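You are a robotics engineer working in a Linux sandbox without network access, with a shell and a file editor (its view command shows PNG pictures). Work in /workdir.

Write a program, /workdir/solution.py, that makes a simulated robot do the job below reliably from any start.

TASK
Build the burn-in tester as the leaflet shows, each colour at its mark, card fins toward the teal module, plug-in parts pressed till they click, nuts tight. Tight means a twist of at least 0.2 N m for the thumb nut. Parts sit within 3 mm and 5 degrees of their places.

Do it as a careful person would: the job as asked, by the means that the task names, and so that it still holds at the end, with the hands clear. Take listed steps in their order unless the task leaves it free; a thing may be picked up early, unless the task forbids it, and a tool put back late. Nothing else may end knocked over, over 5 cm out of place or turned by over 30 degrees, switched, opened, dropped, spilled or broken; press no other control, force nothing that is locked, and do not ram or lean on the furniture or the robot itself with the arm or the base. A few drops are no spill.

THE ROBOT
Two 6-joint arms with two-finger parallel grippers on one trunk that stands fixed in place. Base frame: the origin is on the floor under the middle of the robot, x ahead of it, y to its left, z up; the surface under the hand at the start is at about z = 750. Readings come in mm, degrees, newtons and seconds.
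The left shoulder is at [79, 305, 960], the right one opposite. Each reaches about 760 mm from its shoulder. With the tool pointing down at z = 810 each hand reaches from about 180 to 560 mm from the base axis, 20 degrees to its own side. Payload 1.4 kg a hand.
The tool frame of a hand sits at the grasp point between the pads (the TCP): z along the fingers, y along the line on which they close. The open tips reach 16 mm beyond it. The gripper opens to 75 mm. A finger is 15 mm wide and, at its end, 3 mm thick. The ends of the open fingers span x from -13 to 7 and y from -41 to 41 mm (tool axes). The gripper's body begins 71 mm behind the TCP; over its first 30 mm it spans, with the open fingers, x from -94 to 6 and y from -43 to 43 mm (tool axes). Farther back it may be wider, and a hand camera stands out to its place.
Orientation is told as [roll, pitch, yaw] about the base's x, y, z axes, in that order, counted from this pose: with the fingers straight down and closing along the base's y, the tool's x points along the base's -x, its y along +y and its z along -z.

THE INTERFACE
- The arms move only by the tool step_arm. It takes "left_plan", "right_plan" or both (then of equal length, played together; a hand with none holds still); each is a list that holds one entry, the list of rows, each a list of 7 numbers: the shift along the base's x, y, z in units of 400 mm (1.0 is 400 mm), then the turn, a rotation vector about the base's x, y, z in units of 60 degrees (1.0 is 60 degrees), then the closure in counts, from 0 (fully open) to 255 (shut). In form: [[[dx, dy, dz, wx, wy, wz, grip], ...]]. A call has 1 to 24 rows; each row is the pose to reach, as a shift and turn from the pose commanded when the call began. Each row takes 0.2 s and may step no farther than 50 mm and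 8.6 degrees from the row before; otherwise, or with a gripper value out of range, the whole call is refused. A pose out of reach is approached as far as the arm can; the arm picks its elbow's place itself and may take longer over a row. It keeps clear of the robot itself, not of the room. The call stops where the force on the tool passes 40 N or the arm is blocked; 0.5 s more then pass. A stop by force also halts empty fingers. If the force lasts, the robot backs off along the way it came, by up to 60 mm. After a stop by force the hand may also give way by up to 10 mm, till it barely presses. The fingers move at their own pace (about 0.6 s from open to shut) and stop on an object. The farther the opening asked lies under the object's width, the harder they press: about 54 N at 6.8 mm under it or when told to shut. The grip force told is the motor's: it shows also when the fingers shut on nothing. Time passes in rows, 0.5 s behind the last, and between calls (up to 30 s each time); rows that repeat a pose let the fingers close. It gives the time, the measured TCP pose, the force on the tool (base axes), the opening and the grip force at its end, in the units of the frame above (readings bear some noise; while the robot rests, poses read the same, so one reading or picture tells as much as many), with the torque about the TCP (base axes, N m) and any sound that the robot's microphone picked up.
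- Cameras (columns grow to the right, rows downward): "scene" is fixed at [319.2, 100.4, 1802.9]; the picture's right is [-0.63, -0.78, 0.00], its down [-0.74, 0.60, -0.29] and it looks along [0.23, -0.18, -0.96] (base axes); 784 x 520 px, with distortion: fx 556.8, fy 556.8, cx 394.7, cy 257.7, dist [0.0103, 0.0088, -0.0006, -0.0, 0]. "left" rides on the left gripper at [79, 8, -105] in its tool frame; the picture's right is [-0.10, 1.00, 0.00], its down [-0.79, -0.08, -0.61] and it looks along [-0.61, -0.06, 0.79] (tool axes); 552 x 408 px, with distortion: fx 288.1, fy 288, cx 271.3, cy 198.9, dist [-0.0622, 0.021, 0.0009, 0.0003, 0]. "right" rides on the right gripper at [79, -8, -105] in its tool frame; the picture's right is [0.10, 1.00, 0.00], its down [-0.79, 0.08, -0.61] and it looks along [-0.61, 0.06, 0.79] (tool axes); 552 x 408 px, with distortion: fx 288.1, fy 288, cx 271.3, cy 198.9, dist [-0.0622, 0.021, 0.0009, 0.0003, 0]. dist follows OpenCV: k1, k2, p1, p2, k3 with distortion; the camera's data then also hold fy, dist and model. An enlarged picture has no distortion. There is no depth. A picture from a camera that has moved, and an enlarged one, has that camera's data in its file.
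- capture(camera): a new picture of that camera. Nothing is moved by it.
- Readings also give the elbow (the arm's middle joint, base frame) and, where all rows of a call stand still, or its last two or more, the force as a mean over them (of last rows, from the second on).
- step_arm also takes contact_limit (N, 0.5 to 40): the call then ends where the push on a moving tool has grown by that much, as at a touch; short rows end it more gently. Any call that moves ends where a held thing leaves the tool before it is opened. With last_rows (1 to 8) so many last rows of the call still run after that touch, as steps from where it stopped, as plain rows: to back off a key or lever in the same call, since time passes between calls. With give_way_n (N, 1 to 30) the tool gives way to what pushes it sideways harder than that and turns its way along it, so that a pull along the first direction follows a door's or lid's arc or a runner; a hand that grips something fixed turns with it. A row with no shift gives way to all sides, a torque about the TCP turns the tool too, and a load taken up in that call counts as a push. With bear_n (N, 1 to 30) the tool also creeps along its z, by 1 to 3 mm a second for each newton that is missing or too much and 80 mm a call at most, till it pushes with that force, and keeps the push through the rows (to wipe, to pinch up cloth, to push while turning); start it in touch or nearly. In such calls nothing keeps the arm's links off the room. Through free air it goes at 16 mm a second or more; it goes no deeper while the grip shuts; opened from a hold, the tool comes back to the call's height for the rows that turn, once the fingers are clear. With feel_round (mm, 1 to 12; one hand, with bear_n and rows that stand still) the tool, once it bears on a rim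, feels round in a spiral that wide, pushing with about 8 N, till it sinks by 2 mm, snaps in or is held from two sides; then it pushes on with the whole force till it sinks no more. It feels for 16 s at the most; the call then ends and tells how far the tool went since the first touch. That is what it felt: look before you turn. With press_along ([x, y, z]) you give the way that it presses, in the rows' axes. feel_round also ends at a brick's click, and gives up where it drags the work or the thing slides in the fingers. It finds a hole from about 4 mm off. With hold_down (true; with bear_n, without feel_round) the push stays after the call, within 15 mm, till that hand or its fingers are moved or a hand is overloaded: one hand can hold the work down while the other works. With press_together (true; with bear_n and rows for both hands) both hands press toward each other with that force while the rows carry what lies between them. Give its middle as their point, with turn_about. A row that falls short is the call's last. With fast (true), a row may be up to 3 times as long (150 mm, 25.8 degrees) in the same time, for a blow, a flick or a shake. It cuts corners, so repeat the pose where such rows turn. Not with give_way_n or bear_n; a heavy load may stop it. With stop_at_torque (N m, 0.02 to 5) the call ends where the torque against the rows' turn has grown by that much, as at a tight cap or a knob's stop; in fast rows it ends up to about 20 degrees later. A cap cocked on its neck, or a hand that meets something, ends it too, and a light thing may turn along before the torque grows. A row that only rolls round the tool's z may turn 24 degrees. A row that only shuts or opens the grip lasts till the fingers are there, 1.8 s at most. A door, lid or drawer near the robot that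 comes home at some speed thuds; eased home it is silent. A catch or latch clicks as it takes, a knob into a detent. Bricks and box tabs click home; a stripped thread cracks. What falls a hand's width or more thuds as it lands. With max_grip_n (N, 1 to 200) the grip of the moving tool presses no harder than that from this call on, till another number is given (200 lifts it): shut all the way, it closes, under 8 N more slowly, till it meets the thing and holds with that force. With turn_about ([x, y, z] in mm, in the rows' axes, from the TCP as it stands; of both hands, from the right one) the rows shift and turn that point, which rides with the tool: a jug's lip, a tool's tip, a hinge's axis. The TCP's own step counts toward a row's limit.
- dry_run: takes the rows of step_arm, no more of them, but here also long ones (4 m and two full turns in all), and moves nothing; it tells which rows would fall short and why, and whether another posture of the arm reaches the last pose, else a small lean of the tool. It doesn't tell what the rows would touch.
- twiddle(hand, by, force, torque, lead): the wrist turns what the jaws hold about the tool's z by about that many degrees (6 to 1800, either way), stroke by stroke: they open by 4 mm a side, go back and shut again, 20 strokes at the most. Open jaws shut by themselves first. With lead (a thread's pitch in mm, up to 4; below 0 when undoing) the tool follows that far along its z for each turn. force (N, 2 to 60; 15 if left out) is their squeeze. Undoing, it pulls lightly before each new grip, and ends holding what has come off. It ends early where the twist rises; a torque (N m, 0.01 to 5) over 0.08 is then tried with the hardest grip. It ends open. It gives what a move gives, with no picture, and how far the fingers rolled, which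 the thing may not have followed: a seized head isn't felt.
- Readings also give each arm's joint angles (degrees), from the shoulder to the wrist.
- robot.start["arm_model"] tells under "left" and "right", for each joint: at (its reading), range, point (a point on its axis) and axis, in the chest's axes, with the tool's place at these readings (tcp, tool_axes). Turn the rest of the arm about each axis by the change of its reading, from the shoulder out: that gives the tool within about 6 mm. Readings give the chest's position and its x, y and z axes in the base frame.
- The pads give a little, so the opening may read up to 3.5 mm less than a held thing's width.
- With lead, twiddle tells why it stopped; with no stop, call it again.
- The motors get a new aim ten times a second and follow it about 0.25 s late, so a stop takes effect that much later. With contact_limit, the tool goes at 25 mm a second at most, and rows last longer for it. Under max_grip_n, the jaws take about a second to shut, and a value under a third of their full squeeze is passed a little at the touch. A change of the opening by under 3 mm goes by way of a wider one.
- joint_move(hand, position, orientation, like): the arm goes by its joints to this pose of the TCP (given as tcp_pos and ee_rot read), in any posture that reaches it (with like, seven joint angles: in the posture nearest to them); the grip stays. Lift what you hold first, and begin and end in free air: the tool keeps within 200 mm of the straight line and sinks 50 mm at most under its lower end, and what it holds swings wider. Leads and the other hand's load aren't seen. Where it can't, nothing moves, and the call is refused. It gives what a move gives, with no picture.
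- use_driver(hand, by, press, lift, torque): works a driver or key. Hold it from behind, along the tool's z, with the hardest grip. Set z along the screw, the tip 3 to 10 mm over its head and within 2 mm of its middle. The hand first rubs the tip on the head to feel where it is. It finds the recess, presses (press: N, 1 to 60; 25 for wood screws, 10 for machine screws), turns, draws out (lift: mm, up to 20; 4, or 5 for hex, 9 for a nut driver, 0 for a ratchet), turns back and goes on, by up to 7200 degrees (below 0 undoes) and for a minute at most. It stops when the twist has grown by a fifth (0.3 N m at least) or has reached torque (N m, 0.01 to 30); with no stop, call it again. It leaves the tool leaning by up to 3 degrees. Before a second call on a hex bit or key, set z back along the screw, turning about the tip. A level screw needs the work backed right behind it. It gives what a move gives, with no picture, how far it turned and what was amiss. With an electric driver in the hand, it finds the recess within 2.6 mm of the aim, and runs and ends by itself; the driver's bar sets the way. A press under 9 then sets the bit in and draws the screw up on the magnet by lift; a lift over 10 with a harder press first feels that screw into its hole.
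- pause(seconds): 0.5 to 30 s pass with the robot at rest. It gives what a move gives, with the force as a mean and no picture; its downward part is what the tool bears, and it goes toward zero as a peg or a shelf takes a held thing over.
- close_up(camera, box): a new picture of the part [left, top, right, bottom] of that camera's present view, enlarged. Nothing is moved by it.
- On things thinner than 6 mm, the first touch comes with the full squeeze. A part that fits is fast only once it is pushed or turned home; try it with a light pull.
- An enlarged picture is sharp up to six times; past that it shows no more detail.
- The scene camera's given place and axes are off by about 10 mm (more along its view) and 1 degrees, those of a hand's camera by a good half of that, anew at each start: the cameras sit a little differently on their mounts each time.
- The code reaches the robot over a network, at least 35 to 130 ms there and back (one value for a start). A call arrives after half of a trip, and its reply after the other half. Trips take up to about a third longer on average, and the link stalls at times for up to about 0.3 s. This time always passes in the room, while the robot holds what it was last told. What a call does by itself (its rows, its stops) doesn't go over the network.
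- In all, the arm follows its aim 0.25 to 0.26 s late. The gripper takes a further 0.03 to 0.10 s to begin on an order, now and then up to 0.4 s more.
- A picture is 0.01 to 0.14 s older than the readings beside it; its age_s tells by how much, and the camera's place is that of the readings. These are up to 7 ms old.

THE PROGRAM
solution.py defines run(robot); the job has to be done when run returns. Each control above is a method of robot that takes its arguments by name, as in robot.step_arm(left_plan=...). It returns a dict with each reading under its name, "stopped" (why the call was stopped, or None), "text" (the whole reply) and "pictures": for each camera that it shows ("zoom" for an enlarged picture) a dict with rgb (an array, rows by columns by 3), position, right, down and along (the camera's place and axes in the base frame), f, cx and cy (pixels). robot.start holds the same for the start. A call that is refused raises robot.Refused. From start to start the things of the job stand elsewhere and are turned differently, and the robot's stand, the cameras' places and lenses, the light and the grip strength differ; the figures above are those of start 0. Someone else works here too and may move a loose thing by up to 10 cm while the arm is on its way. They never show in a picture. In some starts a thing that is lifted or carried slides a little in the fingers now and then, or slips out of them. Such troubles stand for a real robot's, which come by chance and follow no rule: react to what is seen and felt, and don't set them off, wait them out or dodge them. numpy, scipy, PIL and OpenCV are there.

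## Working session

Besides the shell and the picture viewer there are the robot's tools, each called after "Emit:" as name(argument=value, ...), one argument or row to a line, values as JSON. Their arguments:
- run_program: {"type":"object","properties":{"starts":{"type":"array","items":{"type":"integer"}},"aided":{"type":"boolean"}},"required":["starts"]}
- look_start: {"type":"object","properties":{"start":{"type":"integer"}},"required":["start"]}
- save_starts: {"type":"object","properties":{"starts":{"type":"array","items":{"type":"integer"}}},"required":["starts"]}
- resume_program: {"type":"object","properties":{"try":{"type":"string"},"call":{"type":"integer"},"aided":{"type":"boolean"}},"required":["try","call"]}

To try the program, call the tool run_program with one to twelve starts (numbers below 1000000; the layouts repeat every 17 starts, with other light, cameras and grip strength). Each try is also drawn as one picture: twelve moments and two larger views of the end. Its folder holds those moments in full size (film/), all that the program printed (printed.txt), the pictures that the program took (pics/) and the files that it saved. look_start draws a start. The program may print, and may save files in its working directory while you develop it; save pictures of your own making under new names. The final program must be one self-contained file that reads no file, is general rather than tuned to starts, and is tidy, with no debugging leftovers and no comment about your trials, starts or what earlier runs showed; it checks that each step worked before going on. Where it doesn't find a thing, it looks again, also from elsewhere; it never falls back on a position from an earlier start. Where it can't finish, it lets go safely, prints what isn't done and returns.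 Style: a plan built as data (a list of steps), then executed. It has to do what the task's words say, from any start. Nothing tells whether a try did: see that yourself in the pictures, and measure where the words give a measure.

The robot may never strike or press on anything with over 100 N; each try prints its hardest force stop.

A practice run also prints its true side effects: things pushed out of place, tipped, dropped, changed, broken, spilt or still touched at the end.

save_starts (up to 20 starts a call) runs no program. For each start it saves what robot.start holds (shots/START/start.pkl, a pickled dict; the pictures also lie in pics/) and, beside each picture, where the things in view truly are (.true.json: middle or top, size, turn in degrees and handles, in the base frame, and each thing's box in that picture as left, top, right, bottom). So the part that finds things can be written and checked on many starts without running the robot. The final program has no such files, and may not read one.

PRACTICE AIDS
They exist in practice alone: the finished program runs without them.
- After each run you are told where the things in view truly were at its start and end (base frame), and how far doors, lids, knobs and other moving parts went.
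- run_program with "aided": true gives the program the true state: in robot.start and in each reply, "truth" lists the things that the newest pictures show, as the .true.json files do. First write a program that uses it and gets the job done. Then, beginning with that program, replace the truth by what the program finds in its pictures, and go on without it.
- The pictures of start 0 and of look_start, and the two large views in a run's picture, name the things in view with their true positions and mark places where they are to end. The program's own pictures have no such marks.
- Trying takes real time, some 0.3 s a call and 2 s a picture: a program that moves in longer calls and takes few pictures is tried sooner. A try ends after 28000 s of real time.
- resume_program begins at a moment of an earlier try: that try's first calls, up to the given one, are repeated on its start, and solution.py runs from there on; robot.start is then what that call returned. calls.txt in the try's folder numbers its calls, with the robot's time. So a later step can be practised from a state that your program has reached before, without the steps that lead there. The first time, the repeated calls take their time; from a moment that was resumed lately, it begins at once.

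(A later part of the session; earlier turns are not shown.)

```bash
cd /workdir; ls; wc -l src/*.py
```

```text
dev
old
pics
runs
shots
solution.py
src
src_bak1
src_bak2
src_bak3
src_bak4
src_bak5
start0
   116 src/a_geom.py
   371 src/b_track.py
    79 src/c_models.py
    79 src/d_kin.py
    86 src/e_hand.py
   284 src/f_arm.py
    92 src/g_parts.py
    97 src/h_cell.py
   191 src/i_plan.py
   256 src/j_survey.py
   255 src/k_skills.py
   216 src/l_fit.py
    73 src/m_run.py
  2195 total
```

```bash
cd /workdir; cat src/a_geom.py src/b_track.py
```

```text
"""Builds the burn-in tester with two arms, a scene camera and two hand cameras.

Lengths are in mm, angles in degrees, poses are 4 x 4 matrices.
"""
import heapq
from collections import namedtuple
from functools import lru_cache
from itertools import permutations
from operator import itemgetter

import cv2
import numpy as np
from scipy.spatial.transform import Rotation

cv2.setNumThreads(1)

# ---------------------------------------------------------------- poses

TABLE = 750.0
X, Y, Z = np.eye(3)
DOWN = np.diag([-1.0, 1.0, -1.0])
CUBE = np.mgrid[-1:2:2, -1:2:2, -1:2:2].reshape(3, -1).T


def rot(vector):
    return cv2.Rodrigues(np.radians(np.asarray(vector, float)))[0]


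def rotvec(matrix):
    return np.degrees(Rotation.from_matrix(matrix[:3, :3]).as_rotvec())


def pose(place=(0, 0, 0), turn=None):
    out = np.eye(4)
    out[:3, 3] = place
    if turn is not None:
        out[:3, :3] = turn
    return out


def flat(x, y, yaw=0.0, z=TABLE):
    return pose((x, y, z), rot(Z * yaw))


def turned(p, yaw):
    return p @ pose(turn=rot(Z * yaw))


def inv(p):
    return pose(-p[:3, :3].T @ p[:3, 3], p[:3, :3].T)


def apply(p, points):
    return np.asarray(points, float) @ p[:3, :3].T + p[:3, 3]


def shifted(p, shift):
    return pose(p[:3, 3] + shift, p[:3, :3])


def nudged(p, twist):
    """The pose after a shift and a turn about its own origin, both in the outer axes."""
    return pose(p[:3, 3] + twist[:3], rot(twist[3:]) @ p[:3, :3])


def between(a, b):
    """The twist that nudges a into b."""
    return np.r_[b[:3, 3] - a[:3, 3], rotvec(b[:3, :3] @ a[:3, :3].T)]


def steps(a, b, count):
    """So many evenly spaced poses that lead from a to b."""
    twist = between(a, b)
    return [nudged(a, twist * (k + 1) / count) for k in range(count)]


def yaw_of(p):
    return np.degrees(np.arctan2(p[1, 0] - p[0, 1], p[0, 0] + p[1, 1]))


def lean_of(p):
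    return np.degrees(np.arccos(np.clip(p[2, 2], -1, 1)))


def upright(p, height=0.0):
    """The pose without its lean, kept in place at that height."""
    return pose(apply(p, Z * height) - Z * height, rot(Z * yaw_of(p)))


def wrap(angle, period=360.0):
    return (angle + period / 2) % period - period / 2


def norm(v):
    return float(np.linalg.norm(v))


def lever(axes, point):
    """The twist about a point that unit shifts along and turns about the axes of a pose make."""
    out = np.kron(np.eye(2), axes[:3, :3])
    out[:3, 3:] = np.radians(np.cross(axes[:3, :3].T, point - axes[:3, 3])).T
    return out


def scatter(spread, place=None, axes=None):
    """The covariance of a pose that is uncertain by spread along and about its own or the given axes."""
    root = np.diag(np.maximum(spread, 0.01))
    if place is not None:
        root = lever(place if axes is None else axes, place[:3, 3]) @ root
    return root @ root.T


def aim(yaw, tilt):
    """Tool axes with a level closing line and the fingers tilted away from the hand camera."""
    return rot(Z * yaw) @ rot(-Y * tilt) @ DOWN


# ---------------------------------------------------------------- shapes and edge fitting

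COLOURS = {
    'wood': (222, 190, 145), 'pcb': (35, 120, 70), 'black': (42, 42, 46), 'navy': (45, 72, 120),
    'steel': (170, 175, 182), 'post': (105, 130, 115), 'gold': (225, 215, 150), 'brass': (195, 168, 65),
    'teal': (45, 155, 145), 'grey': (125, 125, 135), 'blue': (45, 75, 190), 'purple': (135, 60, 175),
    'red': (210, 55, 65), 'yellow': (225, 195, 45), 'green': (55, 175, 85), 'white': (225, 228, 228),
    'orange': (228, 125, 50), 'finger': (50, 50, 52), 'card': (45, 45, 40), 'hole': (30, 28, 25)}
FLAWS = np.array([0.2, 0.2])  # by how much a thing's outline may be swollen, and its size be off, against its model
PAINTS = list(COLOURS)
PALETTE = np.array(list(COLOURS.values()), np.float32)


def box(paint, x, y, z):
    return paint, -1, (x[0], y[0], z[0]), (x[1], y[1], z[1])


def block(paint, x, y, length, width, z):
    return box(paint, (x - length / 2, x + length / 2), (y - width / 2, y + width / 2), z)


def rod(paint, axis, middle, radius, span):
    lo, hi = np.array(middle, float) - radius, np.array(middle, float) + radius
    lo[axis], hi[axis] = span
    return paint, axis, lo, hi


def frame(paint, x, y, length, width, wall, z):
    """Four walls round a pocket; length and width are the outer ones."""
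    return ([block(paint, x + s * (length - wall) / 2, y, wall, width, z) for s in (-1, 1)]
            + [block(paint, x, y + s * (width - wall) / 2, length - 2 * wall, wall, z) for s in (-1, 1)])


class Shape:
    """A rigid thing made of boxes and rods along its axes, with points spread over their edges."""

    def __init__(self, solids, spacing=2.0):
        self.solids = solids
        self.paint = np.array([PAINTS.index(s[0]) for s in solids])
        self.axis = np.array([s[1] for s in solids])
        self.lo = np.array([s[2] for s in solids], np.float32)
        self.hi = np.array([s[3] for s in solids], np.float32)
        self.low, self.high = self.lo.min(0), self.hi.max(0)
        self.middle = (self.low + self.high) / 2.0
        self.radius = np.median(self.hi - self.lo, axis=1) / 2 * (self.axis >= 0)
        self.corners = np.array([[(self.low, self.high)[i >> k & 1][k] for k in range(3)] for i in range(8)])
        self.spacing = spacing
        edges = [e for i in range(len(solids)) for e in self._edges(i)]
        self.points, self.ways, self.owner = self._stack(edges)

    @staticmethod
    def _stack(edges):
        return (np.concatenate([p for p, _, _ in edges]),
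                np.concatenate([np.broadcast_to(w, p.shape) for p, w, _ in edges]),
                np.concatenate([np.full(len(p), i) for p, _, i in edges]))

    def _line(self, i, k, point):
        length = self.hi[i, k] - self.lo[i, k]
        count = int(length / self.spacing + 0.3)
        points = np.tile(np.asarray(point, float), (count, 1))
        points[:, k] = self.lo[i, k] + length * (np.arange(count) + 1) / (count + 1)
        return points, np.eye(3)[k], i

    def _edges(self, i):
        lo, hi, k = self.lo[i], self.hi[i], self.axis[i]
        thin = hi - lo < 0.3
        if k < 0:
            for k in range(3):
                a, b = (k + 1) % 3, (k + 2) % 3
                for u in (hi[a], lo[a])[:2 - thin[a]]:
                    for v in (hi[b], lo[b])[:2 - thin[b]]:
                        yield self._line(i, k, u * np.eye(3)[a] + v * np.eye(3)[b])
            return
        a, b = np.eye(3)[(k + 1) % 3], np.eye(3)[(k + 2) % 3]
        radius = (hi - lo) @ a / 2
        count = max(8, int(2 * np.pi * radius / self.spacing))
        angle = np.arange(count)[:, None] * 2 * np.pi / count
        for end in (hi[k], lo[k])[:2 - thin[k]]:
            points = (lo + hi) / 2 + radius * (np.cos(angle) * a + np.sin(angle) * b)
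            points[:, k] = end
            yield points, np.cos(angle) * b - np.sin(angle) * a, i

    def outline(self, eye):
        """The fixed edge points together with the rods' silhouettes as seen from eye."""
        edges = []
        for i in np.nonzero(self.axis >= 0)[0]:
            k = self.axis[i]
            middle = (self.lo[i] + self.hi[i]) / 2
            side = np.cross(np.eye(3)[k], eye - middle)
            side *= (self.hi[i] - self.lo[i])[(k + 1) % 3] / 2 / max(norm(side), 1e-6)
            edges += [self._line(i, k, middle + side), self._line(i, k, middle - side)]
        if not edges:
            return self.points, self.ways, self.owner
        return tuple(np.concatenate(p) for p in zip((self.points, self.ways, self.owner), self._stack(edges)))

    def edges(self, view, place, others):
        return Edges(view, self, place, others)

    def cast(self, eye, rays):
        """Distance, solid and face (0 to 2: normal axis, 3: round) that each ray meets first."""
        eye, rays = eye.astype(np.float32), rays.astype(np.float32)
        slope = 1 / np.where(np.abs(rays) < 1e-7, np.float32(1e-7), rays)
        a, b = (self.low - eye) * slope, (self.high - eye) * slope
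        near = np.nonzero(np.minimum(a, b).max(1) <= np.maximum(a, b).min(1))[0]
        depth = np.full(len(rays), np.inf, np.float32)
        solid, face = np.zeros((2, len(rays)), int)
        if not len(near):
            return depth, solid, face
        rays, slope = rays[near], slope[near]
        a = (self.lo - eye).T[:, None, :] * slope.T[:, :, None]
        b = (self.hi - eye).T[:, None, :] * slope.T[:, :, None]
        enters, leave = np.minimum(a, b), np.maximum(a, b).min(0)
        enter = enters.max(0)
        for i in np.nonzero(self.axis >= 0)[0]:
            across = [(self.axis[i] + 1) % 3, (self.axis[i] + 2) % 3]
            radius = (self.hi[i] - self.lo[i])[across[0]] / 2
            off, way = (eye - (self.lo[i] + self.hi[i]) / 2)[across], rays[:, across]
            square = (way * way).sum(1) + 1e-9
            mid = -(way @ off) / square
            room = (radius ** 2 - ((off + way * mid[:, None]) ** 2).sum(1)) / square
            half = np.sqrt(np.maximum(room, 0))
            enter[:, i] = np.where(room > 0, np.maximum(enter[:, i], mid - half), np.inf)
            leave[:, i] = np.minimum(leave[:, i], mid + half)
        enter[(enter > leave) | (enter < 0)] = np.inf
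        first, rows = enter.argmin(1), np.arange(len(near))
        planes = enters[:, rows, first]
        depth[near], solid[near] = enter[rows, first], first
        face[near] = np.where(depth[near] > planes.max(0) + 1e-3, 3, planes.argmax(0))
        return depth, solid, face


def joined(bodies):
    """One shape made of placed shapes that stand square to each other."""
    return Shape([(paint, axis, *np.sort(apply(place, (lo, hi)), axis=0)) for shape, place in bodies
                  for paint, axis, lo, hi in shape.solids], bodies[0][0].spacing)


class View:
    """A picture without distortion and the pose of its camera (x right, y down, z along)."""

    def __init__(self, picture):
        image = np.asarray(picture['rgb'])
        self.f, self.centre = float(picture['f']), np.array([picture['cx'], picture['cy']], float)
        if picture.get('dist') is not None:
            cx, cy = self.centre
            seen = np.array([[self.f, 0, cx], [0, picture.get('fy', self.f), cy], [0, 0, 1]])
            ideal = np.array([[self.f, 0, cx], [0, self.f, cy], [0, 0, 1]])
            maps = cv2.initUndistortRectifyMap(seen, np.asarray(picture['dist'], float), None, ideal,
                                               image.shape[1::-1], cv2.CV_32FC1)
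            image = cv2.remap(image, *maps, cv2.INTER_CUBIC, borderMode=cv2.BORDER_REPLICATE)
        self.rgb = image
        self.size = np.array(image.shape[1::-1])
        self.smooth = cv2.GaussianBlur(image.astype(np.float32), (0, 0), 0.7)
        u, _, v = np.linalg.svd(np.array([picture['right'], picture['down'], picture['along']], float).T)
        self.pose = pose(picture['position'], u @ v)
        self.blind = np.zeros(image.shape[:2], np.uint8)

    def project(self, points):
        local = apply(inv(self.pose), points)
        return local[..., :2] / np.maximum(local[..., 2:], 1.0) * self.f + self.centre

    def rays(self, pixels):
        rays = np.c_[(np.reshape(pixels, (-1, 2)) - self.centre) / self.f, np.ones(np.size(pixels) // 2)]
        return rays / np.linalg.norm(rays, axis=1)[:, None] @ self.pose[:3, :3].T

    def on_plane(self, pixels, z):
        rays = self.rays(pixels)
        return self.pose[:3, 3] + rays * ((z - self.pose[2, 3]) / rays[:, 2])[:, None]

    def blank(self, pieces):
        """Marks what the convex pieces hide."""
        for piece in pieces:
            cv2.fillConvexPoly(self.blind, cv2.convexHull(np.rint(self.project(piece)).astype(np.int32)), 1)
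        self.blind = cv2.dilate(self.blind, np.ones((2 * int(2 + self.f / 300) + 1,) * 2, np.uint8))

    def sees(self, pixels, margin=3):
        inside = np.all((pixels > margin) & (pixels < self.size - 1 - margin), axis=-1)
        u, v = np.moveaxis(np.clip(pixels, 0, self.size - 1).astype(int), -1, 0)
        return inside & (self.blind[v, u] == 0)

    def sample(self, pixels):
        pixels = pixels.astype(np.float32)
        return cv2.remap(self.smooth, pixels[..., 0], pixels[..., 1], cv2.INTER_LINEAR,
                         borderMode=cv2.BORDER_REPLICATE)

    def colours(self, points, bodies):
        """The colour seen at each point; not a number where the point is hidden."""
        pixels = self.project(points)
        shown = self.trace(pixels, bodies)[0] > np.linalg.norm(points - self.pose[:3, 3], axis=1) - 2
        return np.where((shown & self.sees(pixels))[:, None], self.sample(pixels[None])[0], np.nan)

    def trace(self, pixels, bodies):
        """Distance, body (-1: the table), solid and shade (paint * 4 + face) behind each pixel."""
        rays = self.rays(pixels)
        depth = np.full(len(rays), 1e5)
        body, solid, shade = np.full(len(rays), -1), np.zeros(len(rays), int), np.full(len(rays), 2)
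        for k, (shape, place) in enumerate(bodies):
            back = inv(place)
            d, s, f = shape.cast(apply(back, self.pose[:3, 3]), rays @ back[:3, :3].T)
            hit = d < depth
            depth[hit], body[hit], solid[hit], shade[hit] = d[hit], k, s[hit], (shape.paint[s] * 4 + f)[hit]
        return depth, body, solid, shade


class Edges:
    """The edges of a placed shape that one view shows, with the colour step expected across each."""

    def __init__(self, view, shape, place, others=(), limit=900):
        self.view = view
        points, ways, owner = shape.outline(apply(inv(place), view.pose[:3, 3]))
        keep = np.nonzero(view.sees(view.project(apply(place, points)), 6))[0]
        if len(keep) > 3 * limit:
            keep = np.sort(np.random.default_rng(0).choice(keep, 3 * limit, replace=False))
        self.index, self.points, self.ways, owner = keep, points[keep], ways[keep], owner[keep]
        self.count = 0
        if not len(keep):
            return
        pixels, normals = self.locate(place)
        distance = np.linalg.norm(apply(place, self.points) - view.pose[:3, 3], axis=1)
        sides = np.concatenate([pixels - 1.2 * normals, pixels + 1.2 * normals])
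        depth, body, solid, shade = (a.reshape(2, -1) for a in view.trace(sides, [(shape, place), *others]))
        slack = 0.6 + 5 * distance / view.f + np.sqrt(3 * shape.radius[owner] * distance / view.f)
        mine = (body == 0) & (solid == owner) & (np.abs(depth - distance) < slack)
        painted = shade[0] // 4 != shade[1] // 4
        good = mine.any(0) & (depth > distance - slack).all(0) & (shade[0] != shade[1])
        eaves = (body < 0) & (np.abs(self.points[:, 2] - 4.75) < 1) & (place[2, 3] < TABLE + 6) & (np.abs(self.ways[:, 2]) < 0.5)
        shade[eaves], lit = 3, ~eaves.any(0)  # under an overhang the table lies in shadow
        self.index, self.points, self.ways = keep[good], self.points[good], self.ways[good]
        self.shade, self.painted, self.count = shade[:, good], (painted & lit)[good], int(good.sum())
        self.step = (PALETTE[self.shade[1] // 4] - PALETTE[self.shade[0] // 4]) * lit[good, None]
        self.outward, self.scale = ((body[0] == 0) * 1.0 - (body[1] == 0))[good], (view.f / distance)[good]

    def locate(self, place):
        pixels = self.view.project(apply(place, self.points))
        along = self.view.project(apply(place, self.points + 0.1 * self.ways)) - pixels
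        along /= np.linalg.norm(along, axis=1)[:, None] + 1e-9
        return pixels, along[:, ::-1] * (1, -1)

    def learn_colours(self, place):
        """Replaces the nominal colour steps by those that the picture shows beside the edges."""
        pixels, normals = self.locate(place)
        seen = self.view.sample(np.array([pixels - 2 * normals, pixels + 2 * normals]))
        pair = self.shade.min(0) * 1000 + self.shade.max(0)
        sign = np.where(self.shade[0] < self.shade[1], 1, -1)[:, None]
        for key in np.unique(pair):
            rows = pair == key
            if rows.sum() >= 4:
                step = np.median(((seen[1] - seen[0]) * sign)[rows], axis=0) * sign[rows]
                self.step[rows] = 0.25 * self.step[rows] + 0.75 * step

    def response(self, place, reach):
        """How well the expected step shows at each whole-pixel offset along each edge's normal."""
        pixels, normals = self.locate(place)
        offsets = np.arange(-reach - 2, reach + 3)
        line = pixels[:, None] + offsets[:, None] * normals[:, None]
        aside = normals[:, None, ::-1] * (1.3, -1.3)
        profile = sum(self.view.sample(line + k * aside) for k in (-1, 0, 1)) / 3
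        change = profile[:, 2:] - profile[:, :-2]
        way = self.step / (np.linalg.norm(self.step, axis=1)[:, None] + 1e-3)
        forward = np.einsum('nsc,nc->ns', change, way)
        astray = np.linalg.norm(change - forward[..., None] * way[:, None], axis=2)
        vague = np.linalg.norm(self.step, axis=1)[:, None] < 8
        return pixels, normals, np.where(vague, np.linalg.norm(change, axis=2), forward - 0.3 * astray)

    def measure(self, place, reach):
        """Offset in pixels from each edge to its match, and the match's weight."""
        pixels, normals, score = self.response(place, reach)
        inner = score[:, 1:-1]
        peaks = (inner >= score[:, :-2]) & (inner >= score[:, 2:])
        offsets = np.arange(-reach, reach + 1)
        best = (np.sqrt(np.maximum(inner, 0)) * peaks * np.exp(-0.6 * (offsets / reach) ** 2)).argmax(1)
        rows = np.arange(self.count)
        a, b, c = score[rows, best], score[rows, best + 1], score[rows, best + 2]
        offset = offsets[best] + np.clip(0.5 * (a - c) / np.minimum(a - 2 * b + c, -1e-3), -0.6, 0.6)
        weight = np.clip((b - 4) / 25, 0, 1) * peaks[rows, best] * np.where(self.painted, 1, 0.4)
        return pixels, normals, offset, weight

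    def slopes(self, place, normals):
        """Pixels along the normals for each mm and degree of a nudge of the shape."""
        view = self.view
        world = apply(place, self.points)
        local = apply(inv(view.pose), world)
        push = np.c_[normals, -(normals * local[:, :2]).sum(1) / local[:, 2]] * (view.f / local[:, 2:])
        push = push @ view.pose[:3, :3].T
        return np.c_[push, np.radians(np.cross(world - place[:3, 3], push))]

    def flaws(self, pixels, normals):
        """Pixels along the normals for each mm by which the thing is swollen and by which it is larger."""
        spokes = pixels - pixels.mean(0)
        growth = (spokes * normals).sum(1) / (np.sqrt((spokes ** 2).sum(1).mean()) + 1)
        return np.c_[self.outward, growth] * self.scale[:, None]

    def best_shift(self, place, reach):
        """The shift in the picture, up to reach pixels, under which the edges match best."""
        _, normals, score = self.response(place, int(1.42 * reach) + 1)
        score = np.clip(score, 0, 45)[self.painted][::1 + self.count // 400]
        normals = normals[self.painted][::1 + self.count // 400]
        grid = np.mgrid[-reach:reach + 1, -reach:reach + 1].reshape(2, -1).T
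        column = np.rint(normals @ grid.T).astype(int) + score.shape[1] // 2
        total = np.take_along_axis(score, column, 1).sum(0) * (1 - 0.12 * (grid ** 2).sum(1) / reach ** 2)
        return grid[total.argmax()]


class Fit:
    """A fitted pose, the share of the edges that matched, their number and the pose's information.

    Its support is that share among the edges that fix the pose's least proven direction.
    """

    def __init__(self, place, share=0.0, count=0, information=None, support=0.0):
        self.pose, self.share, self.count, self.information, self.support = place, share, count, information, support
        self.merit = share * min(1, count / 40) * min(1, 0.6 + support)


def fit_shape(views, shape, guess, covariance, others=(), search=0, reaches=(6, 4, 3, 2), start=None):
    """Fits a shape to its edges in the views, held to the guess by its covariance."""
    prior = np.linalg.inv(covariance)
    place = guess if start is None else start
    flawed = np.diag(np.r_[np.zeros(6), FLAWS ** -2])
    flawed[:6, :6] = prior
    if search:
        edges = shape.edges(views[0], place, others)
        if edges.count < 8 or edges.painted.sum() < 6:
            return Fit(guess)
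        shift = edges.best_shift(place, int(search))
        normals = edges.locate(place)[1]
        slopes = edges.slopes(place, normals) * np.sqrt(20 / edges.count)
        wanted = normals @ shift * np.sqrt(20 / edges.count)
        place = nudged(place, np.linalg.solve(slopes.T @ slopes + prior, slopes.T @ wanted))
    for turn, reach in enumerate(reaches):
        if turn in (0, len(reaches) - 2):
            found = [e for e in (shape.edges(v, place, others) for v in views) if e.count]
            if sum(e.count for e in found) < 8:
                return Fit(guess)
            for edges in found if turn else ():
                edges.learn_colours(place)
        matches = [e.measure(place, reach) for e in found]
        slopes = np.concatenate([np.c_[e.slopes(place, m[1]), e.flaws(*m[:2])] for e, m in zip(found, matches)])
        offset, weight = (np.concatenate([m[k] for m in matches]) for k in (2, 3))
        gone, twist = np.r_[between(guess, place), 0, 0], np.zeros(8)
        for scale in np.geomspace(reach, max(0.6, reach / 5), 5):
            trust = weight / (1 + ((offset - slopes @ twist) / scale) ** 2) ** 1.5
            information = slopes.T @ (slopes * trust[:, None]) / (1 + trust.sum() / 150)
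            pull = slopes.T @ (offset * trust) / (1 + trust.sum() / 150)
            twist = np.linalg.solve(information + flawed, pull - flawed @ gone)
        place = nudged(place, twist[:6])
    information = information[:6, :6] - information[:6, 6:] @ np.linalg.solve((information + flawed)[6:, 6:], information[6:, :6])
    painted = np.concatenate([e.painted & (np.linalg.norm(e.step, axis=1) > 20) for e in found])
    met = (np.abs(offset - slopes @ twist) < 1.3) & (weight > np.where(painted, 0.15, 0.06))
    matched = met & painted
    proven, expected = (slopes[rows, :6].T @ slopes[rows, :6] + 3 * prior for rows in (matched, painted))
    support = np.linalg.eigvals(np.linalg.solve(expected, proven)).real.min()
    return Fit(place, matched.sum() / max(painted.sum(), 1), int(met.sum()), information, support)


def search_shape(views, shape, guess, covariance, others=(), good=0.7, tries=12):
    """Fits a shape from starts scattered round the guess until one matches well."""
    rng, spread = np.random.default_rng(len(shape.points)), np.sqrt(np.diag(covariance))
    scale = views[0].f / norm(apply(guess, shape.middle) - views[0].pose[:3, 3])
    blur = scale * (spread[:3].max() + np.radians(spread[3:].max()) * norm(shape.high - shape.low) / 4)
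    reaches = [r for r in (12, 9, 6, 4, 3, 2) if r < max(5, 2.5 * blur)]
    best = Fit(guess)
    for turn in range(tries):
        start = nudged(guess, rng.multivariate_normal(np.zeros(6), covariance) * (turn > 2))
        search = min(70, (2.5 if turn != 2 else 6) * blur + 2) if turn else 0
        fit = fit_shape(views, shape, guess, 4 * covariance, others, search, reaches, start)
        best = max(best, fit, key=lambda f: f.merit)
        if best.share > good and best.support > 0.3 and (turn or blur < 3):
            break
    return fit_shape(views, shape, guess, 4 * covariance, others, 0, (3, 2, 2), best.pose) if best.count else best
```

```bash
cd /workdir; cat src/c_models.py src/d_kin.py src/e_hand.py
```

```text
# ---------------------------------------------------------------- the kit

PCB, POST_TOP, STUD_TOP = 13.6, 79.6, 99.0
ROW = 26.0 * np.arange(2, -3, -1)
POSTS = ((12.0, 79.0), (12.0, -79.0))
KIT_PAINTS = {'module': ('grey', 'teal'), 'card': ('red', 'yellow', 'green', 'white', 'orange'),
              'fuse': ('purple', 'orange', 'orange', 'purple', 'orange')}
MARKS = {'module': [(-74.5, y, PCB) for y in (106, -106)], 'card': [(-24.8, y, 34.5) for y in ROW],
         'fuse': [(-65.5, y, PCB) for y in ROW]}


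def chassis_shape(marks):
    """Origin on the table under the middle, x toward the fan sockets; the marks run from +y to -y."""
    film = (PCB, PCB + 0.05)
    solids = [block('steel', 0, 0, 177, 258, (4, 13)), block('pcb', 0, 0, 172.6, 252, (13, PCB))]
    solids += [box('navy', x, (-64, 64), (PCB, 46.75)) for x in ((-24.7, -21.7), (46.3, 49.3))]
    for side, (x, y), mark in zip((1, -1), POSTS, marks['module']):
        solids += [rod('gold', 2, (end, side * 122, 0), 2.5, film) for end in (-82, 82)]
        solids += frame('black', 58, side * 106, 19, 25, 1.8, (PCB, 19.3))
        solids += frame('black', -45, side * 106, 45, 25, 2, (PCB, 19.1))
        solids += frame('navy', 71, side * 36, 22.2, 66.8, 2.7, (PCB, 29.5))
        solids += [rod('post', 2, (x, y, 0), 5.5, (PCB, POST_TOP)), rod('steel', 2, (x, y, 0), 2.8, (POST_TOP, STUD_TOP)),
                   block(mark, -74.5, side * 106, 6, 24, film)]
    for tooth in zip([*(ROW + 1.5), -64], [64, *(ROW - 1.5)]):
        solids += [box('navy', x, tooth, (PCB, 48.3)) for x in ((-21.7, -18), (42.3, 46.3))]
    for y, card, fuse in zip(ROW, marks['card'], marks['fuse']):
        solids += frame('black', 12, y, 53.3, 6.5, 2.2, (PCB, 20.7)) + frame('black', -57.7, y, 8.2, 22.1, 2.6, (PCB, 21.2))
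        solids += [rod(card, 0, (0, y, 34.5), 6, (-24.75, -24.7)), block(fuse, -65.5, y, 6, 16, film)]
    return Shape(solids)


def module_shape(paint):
    return Shape([block(paint, 0, 0, 52.3, 29.9, (5.9, 25.5)), block('black', 0, 0, 40, 20, (0, 5.9))], 1.5)


def relay_shape():
    return Shape([block('blue', 0, 0, 20.7, 27.9, (5.3, 33.0)), block('black', 0, 0, 14, 20.2, (0, 5.3))], 1.2)


def fan_shape():
    return Shape([block('black', 0, 0, 15, 60, (0, 60))], 1.5)


def card_shape(paint):
    """The fins stand out toward -y."""
    return Shape([block(paint, 0, 0, 47.6, 11.7, (52.7, 64)), block('card', 0, 0, 66, 1.6, (7.5, 53.3)),
                  block('card', 0, 0, 48, 1.6, (0, 7.5)), box('grey', (-13, 13), (-7, -0.8), (20, 43.4))], 1.5)


def fuse_shape(paint):
    return Shape([block(paint, 0, 0, 5, 18.9, (7.1, 19.2))] + [block('steel', 0, y, 0.8, 5.3, (0, 7.1)) for y in (-4.9, 4.9)], 0.8)


def bar_shape():
    return Shape([block('steel', 0, 0, 22, 180, (0, 9))] + [rod('hole', 2, (0, y, 0), 3.4, (9, 9.05)) for _, y in POSTS], 1.5)


def nut_shape():
    return Shape([rod('brass', 2, (0, 0, 0), 12.55, (4, 14)), rod('brass', 2, (0, 0, 0), 7, (0, 4)),
                  rod('hole', 2, (0, 0, 0), 3.5, (14, 14.05))], 1.0)


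def rack_shape():
    return Shape([block('black', 0, 0, 80, 170, (0, 4))]
                 + [s for k in range(-2, 3) for s in frame('black', 0, 32 * k, 73.4, 9, 3, (4, 20))])


def fan_tray_shape():
    return Shape([block('black', 0, 0, 44, 176, (0, 4))] + [s for y in (-48, 48) for s in frame('black', 0, y, 22, 67, 2.7, (4, 15))])


def fuse_strip_shape():
    return Shape([block('black', 0, 0, 30, 180, (0, 3.7))] + [block('black', 0, 36 * k, 8.6, 23, (3.7, 11.2)) for k in range(-2, 3)], 1.5)


def bar_rest_shape():
    return Shape([block('black', 0, 0, 36, 130, (0, 4))] + [block('black', 0, y, 28, 6, (4, 12)) for y in (-50, 50)])

# ---------------------------------------------------------------- kinematics

JOINTS = [0, 1, 3, 4, 5, 6]


class Chain:
    """Forward and closed-form inverse kinematics of one arm."""

    def __init__(self, model, chest):
        self.at = np.array(model['at'])[JOINTS]
        self.range = np.array(model['range'])[JOINTS]
        self.points = np.array(model['point'])[JOINTS] + chest
        self.axes = np.array(model['axis'])[JOINTS]
        self.axes /= np.linalg.norm(self.axes, axis=1)[:, None]
        u, _, v = np.linalg.svd(np.array(model['tool_axes']).T)
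        self.tool = pose(np.array(model['tcp']) + chest, u @ v)
        tool, points, axes = self.forward([0, 0, 90, 0, 90, 0])
        self.base, self.shoulder = points[0, :2], np.array([points[1, 0] - points[0, 0], points[1, 2]])
        self.upper = points[2, 2] - points[1, 2]
        forearm = (points[3] - points[2])[[0, 2]]
        self.lower, self.kink = norm(forearm), np.degrees(np.arctan2(forearm[1], forearm[0]))
        self.wrist = points[4, 0] - points[3, 0]
        self.wrist_in_tool = apply(inv(tool), (points[4, 0], points[3, 1], points[3, 2]))
        self.signs = np.sign([axes[0, 2], axes[4, 2], axes[5, 0]])

    def forward(self, angles):
        """The tool's pose, and a point on and the direction of each joint's axis."""
        turn, shift = np.eye(3), np.zeros(3)
        points, axes = np.zeros((2, 6, 3))
        for i in range(6):
            points[i], axes[i] = turn @ self.points[i] + shift, turn @ self.axes[i]
            turn = turn @ rot(self.axes[i] * (angles[i] - self.at[i]))
            shift = points[i] - turn @ self.points[i]
        return pose(shift, turn) @ self.tool, points, axes

    def wrist_angles(self, tool):
        """Heading of the arm's plane, and the tool's pitch, swing and roll relative to it."""
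        centre = apply(tool, self.wrist_in_tool)
        heading = np.degrees(np.arctan2(centre[1] - self.base[1], centre[0] - self.base[0]))
        local = rot(-Z * heading) @ tool[:3, :3]
        pitch = np.degrees(np.arctan2(-local[2, 2], local[0, 2]))
        swing = np.degrees(np.arcsin(np.clip(local[1, 2], -1, 1)))
        rest = rot(-Z * swing) @ rot(-Y * pitch) @ local
        return heading, pitch, swing, np.degrees(np.arctan2(rest[2, 1], rest[1, 1]))

    def polar(self, tool):
        """Radius, bearing and height of the TCP about the shoulder, then the wrist's angles."""
        dx, dy = tool[:2, 3] - self.base
        return np.array([np.hypot(dx, dy), np.arctan2(dy, dx), tool[2, 3], *self.wrist_angles(tool)])

    def from_polar(self, values):
        radius, bearing, height, heading, pitch, swing, roll = values
        turn = rot(Z * heading) @ rot(Y * pitch) @ rot(Z * swing) @ rot(X * roll) @ rot(Y * 90)
        return pose((*(self.base + radius * np.array([np.cos(bearing), np.sin(bearing)])), height), turn)

    def margin(self, angles):
        return 4 * min((angles - self.range[:, 0]).min(), (self.range[:, 1] - angles).min())

    def inverse(self, tool):
        """Joint angles, and the room left (mm of stretch or of joint travel; negative: unreachable)."""
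        centre = apply(tool, self.wrist_in_tool)
        heading, pitch, swing, roll = self.wrist_angles(tool)
        out = norm(centre[:2] - self.base) - self.shoulder[0] - self.wrist * np.cos(np.radians(pitch))
        up = centre[2] - self.shoulder[1] + self.wrist * np.sin(np.radians(pitch))
        span = np.hypot(out, up)
        bend = np.arccos(np.clip((span ** 2 - self.upper ** 2 - self.lower ** 2) / (2 * self.upper * self.lower), -1, 1))
        lift = np.degrees(np.arctan2(out, up) - np.arctan2(self.lower * np.sin(bend), self.upper + self.lower * np.cos(bend)))
        elbow = np.degrees(bend) + self.kink
        angles = np.array([heading * self.signs[0], lift, elbow, pitch - lift - elbow + 90,
                           90 + swing * self.signs[1], roll * self.signs[2]])
        return angles, min(self.upper + self.lower - span, self.margin(angles))

    def jacobian(self, angles, point=None):
        """Twist of the tool (at point) for one degree of each joint."""
        tool, points, axes = self.forward(angles)
        point = tool[:3, 3] if point is None else point
        return np.r_[np.radians(np.cross(axes, point - points)).T, axes.T]



# ---------------------------------------------------------------- the gripper

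OPEN, TIP = 75.0, 16.0
PAD = np.array([0.0, 0.0, 8.0])
FINGER = np.array([(16, -4, 2.5), (3, -15.5, 5.2), (-8, -26, 7.3), (-27, -45, 15), (-45, -72, 22.7), (-52, -94, 26),
                   (-66, -94, 30)])  # z, far x, thickness
CAMERA_BOX = np.mgrid[-13:13:4j, -13:13:4j, -24:2:4j].reshape(3, -1).T
HAND_BOUNDS = np.array([(-94, -55, -80), (-94, 55, -80), (100, 0, -110), (0, -45, TIP), (0, 45, TIP)])
FINGER_OUTLINE = (((6, 3.46, 13.5), (6, 7.08, -5.9), 24, 1), ((6, 8.08, -10.9), (6, 22.66, -45), 14, 1),
                  ((6, 0.7, 15.8), (6, 1.5, 15.8), 6, 1), ((-4.74, 0, 15), (-15.5, 0, 2.77), 14, -1),
                  ((-17.5, 0, 0.27), (-32.8, 0, -25), 10, -1))


def finger_sections(gap, side, heights):
    """Corners of one finger's cross-sections, in the tool's frame."""
    far, thick = (np.interp(heights, FINGER[::-1, 0], FINGER[::-1, k]) for k in (1, 2))
    return np.array([[(x, side * (gap / 2 + y), z) for x in (a, 6) for y in (0, t)] for z, a, t in zip(heights, far, thick)])


def gripper_outlines(gap):
    """Convex pieces of the gripper that the hand camera sees."""
    pieces = [np.array([(x, y, z) for x in (-94, 7) for y in (-gap / 2 - 36, gap / 2 + 36) for z in (-62, -100)])]
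    for side in (1, -1):
        sections = finger_sections(gap, side, FINGER[:, 0])
        pieces += [sections[k:k + 2].reshape(-1, 3) for k in range(len(sections) - 1)]
    return pieces


@lru_cache(maxsize=None)
def jaw_points(gap):
    """Points over the fingers, the body and the wrist, in the tool's frame."""
    points = []
    for side in (1, -1):
        for a, b, c, d in finger_sections(gap, side, np.r_[16:-10:-4, -12:-66:-5]):
            count = int((c[0] - a[0]) / 5) + 2
            points += [np.linspace(a, c, count), np.linspace(b, d, count), np.linspace(a, b, 5)[1:-1], [(c + d) / 2]]
    wide = max(43, gap / 2 + 30)
    points.append(np.mgrid[-94:6:15j, -wide:wide:15j, -64:-101:2j].reshape(3, -1).T)
    ring = 38 * np.array([(np.cos(a), np.sin(a), 0) for a in np.arange(16) * np.pi / 8])
    return np.concatenate(points + [ring + (-44, 0, z) for z in (-120, -150, -180, -210, -250)])


def gripper_points(gap, camera):
    """Points over the whole gripper with its camera, in the tool's frame."""
    stalk = np.linspace(camera[:3, 3] - 10 * camera[:3, 2], (-10, 0, -125), 12)
    return np.concatenate([jaw_points(round(gap, 1)), apply(camera, CAMERA_BOX), stalk])


def clearance(points, bodies):
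    """The least distance from the points to the table and the bodies; negative inside them."""
    least = points[:, 2].min() - TABLE
    for shape, place in bodies:
        local = apply(inv(place), points)
        near = local[np.all((local > shape.low - 25) & (local < shape.high + 25), axis=1)][:, None]
        if len(near):
            outside = np.maximum(shape.lo - near, near - shape.hi)
            least = min(least, (np.linalg.norm(np.maximum(outside, 0), axis=2) + np.minimum(outside.max(2), 0)).min())
    return float(least)


class FingerEdges(Edges):
    """The dark fingers' outline against what lies behind them."""

    def __init__(self, view, place):
        points, ways = [], []
        for side in (1, -1):
            for a, b, count, sense in FINGER_OUTLINE[:5 if view.gap > 60 else 3]:
                a, b = (np.add(p, (0, view.gap / 2, 0)) * (1, side, 1) for p in (a, b))
                points.append(np.linspace(a, b, count))
                ways.append(np.tile((b - a) / norm(b - a) * side * sense, (count, 1)))
        points, ways = np.concatenate(points), np.concatenate(ways)
        keep = view.sees(view.project(apply(place, points)), 6)
        self.view, self.points, self.ways, self.count = view, points[keep], ways[keep], int(keep.sum())
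        self.painted, self.step = np.ones(self.count, bool), np.full((self.count, 3), 100.0)
        self.outward, self.scale = np.zeros((2, self.count))

    def learn_colours(self, place):
        """The fingers are darker than nearly everything, so the nominal step stays."""


class Fingers:
    @staticmethod
    def edges(view, place, others):
        return FingerEdges(view, place)
```

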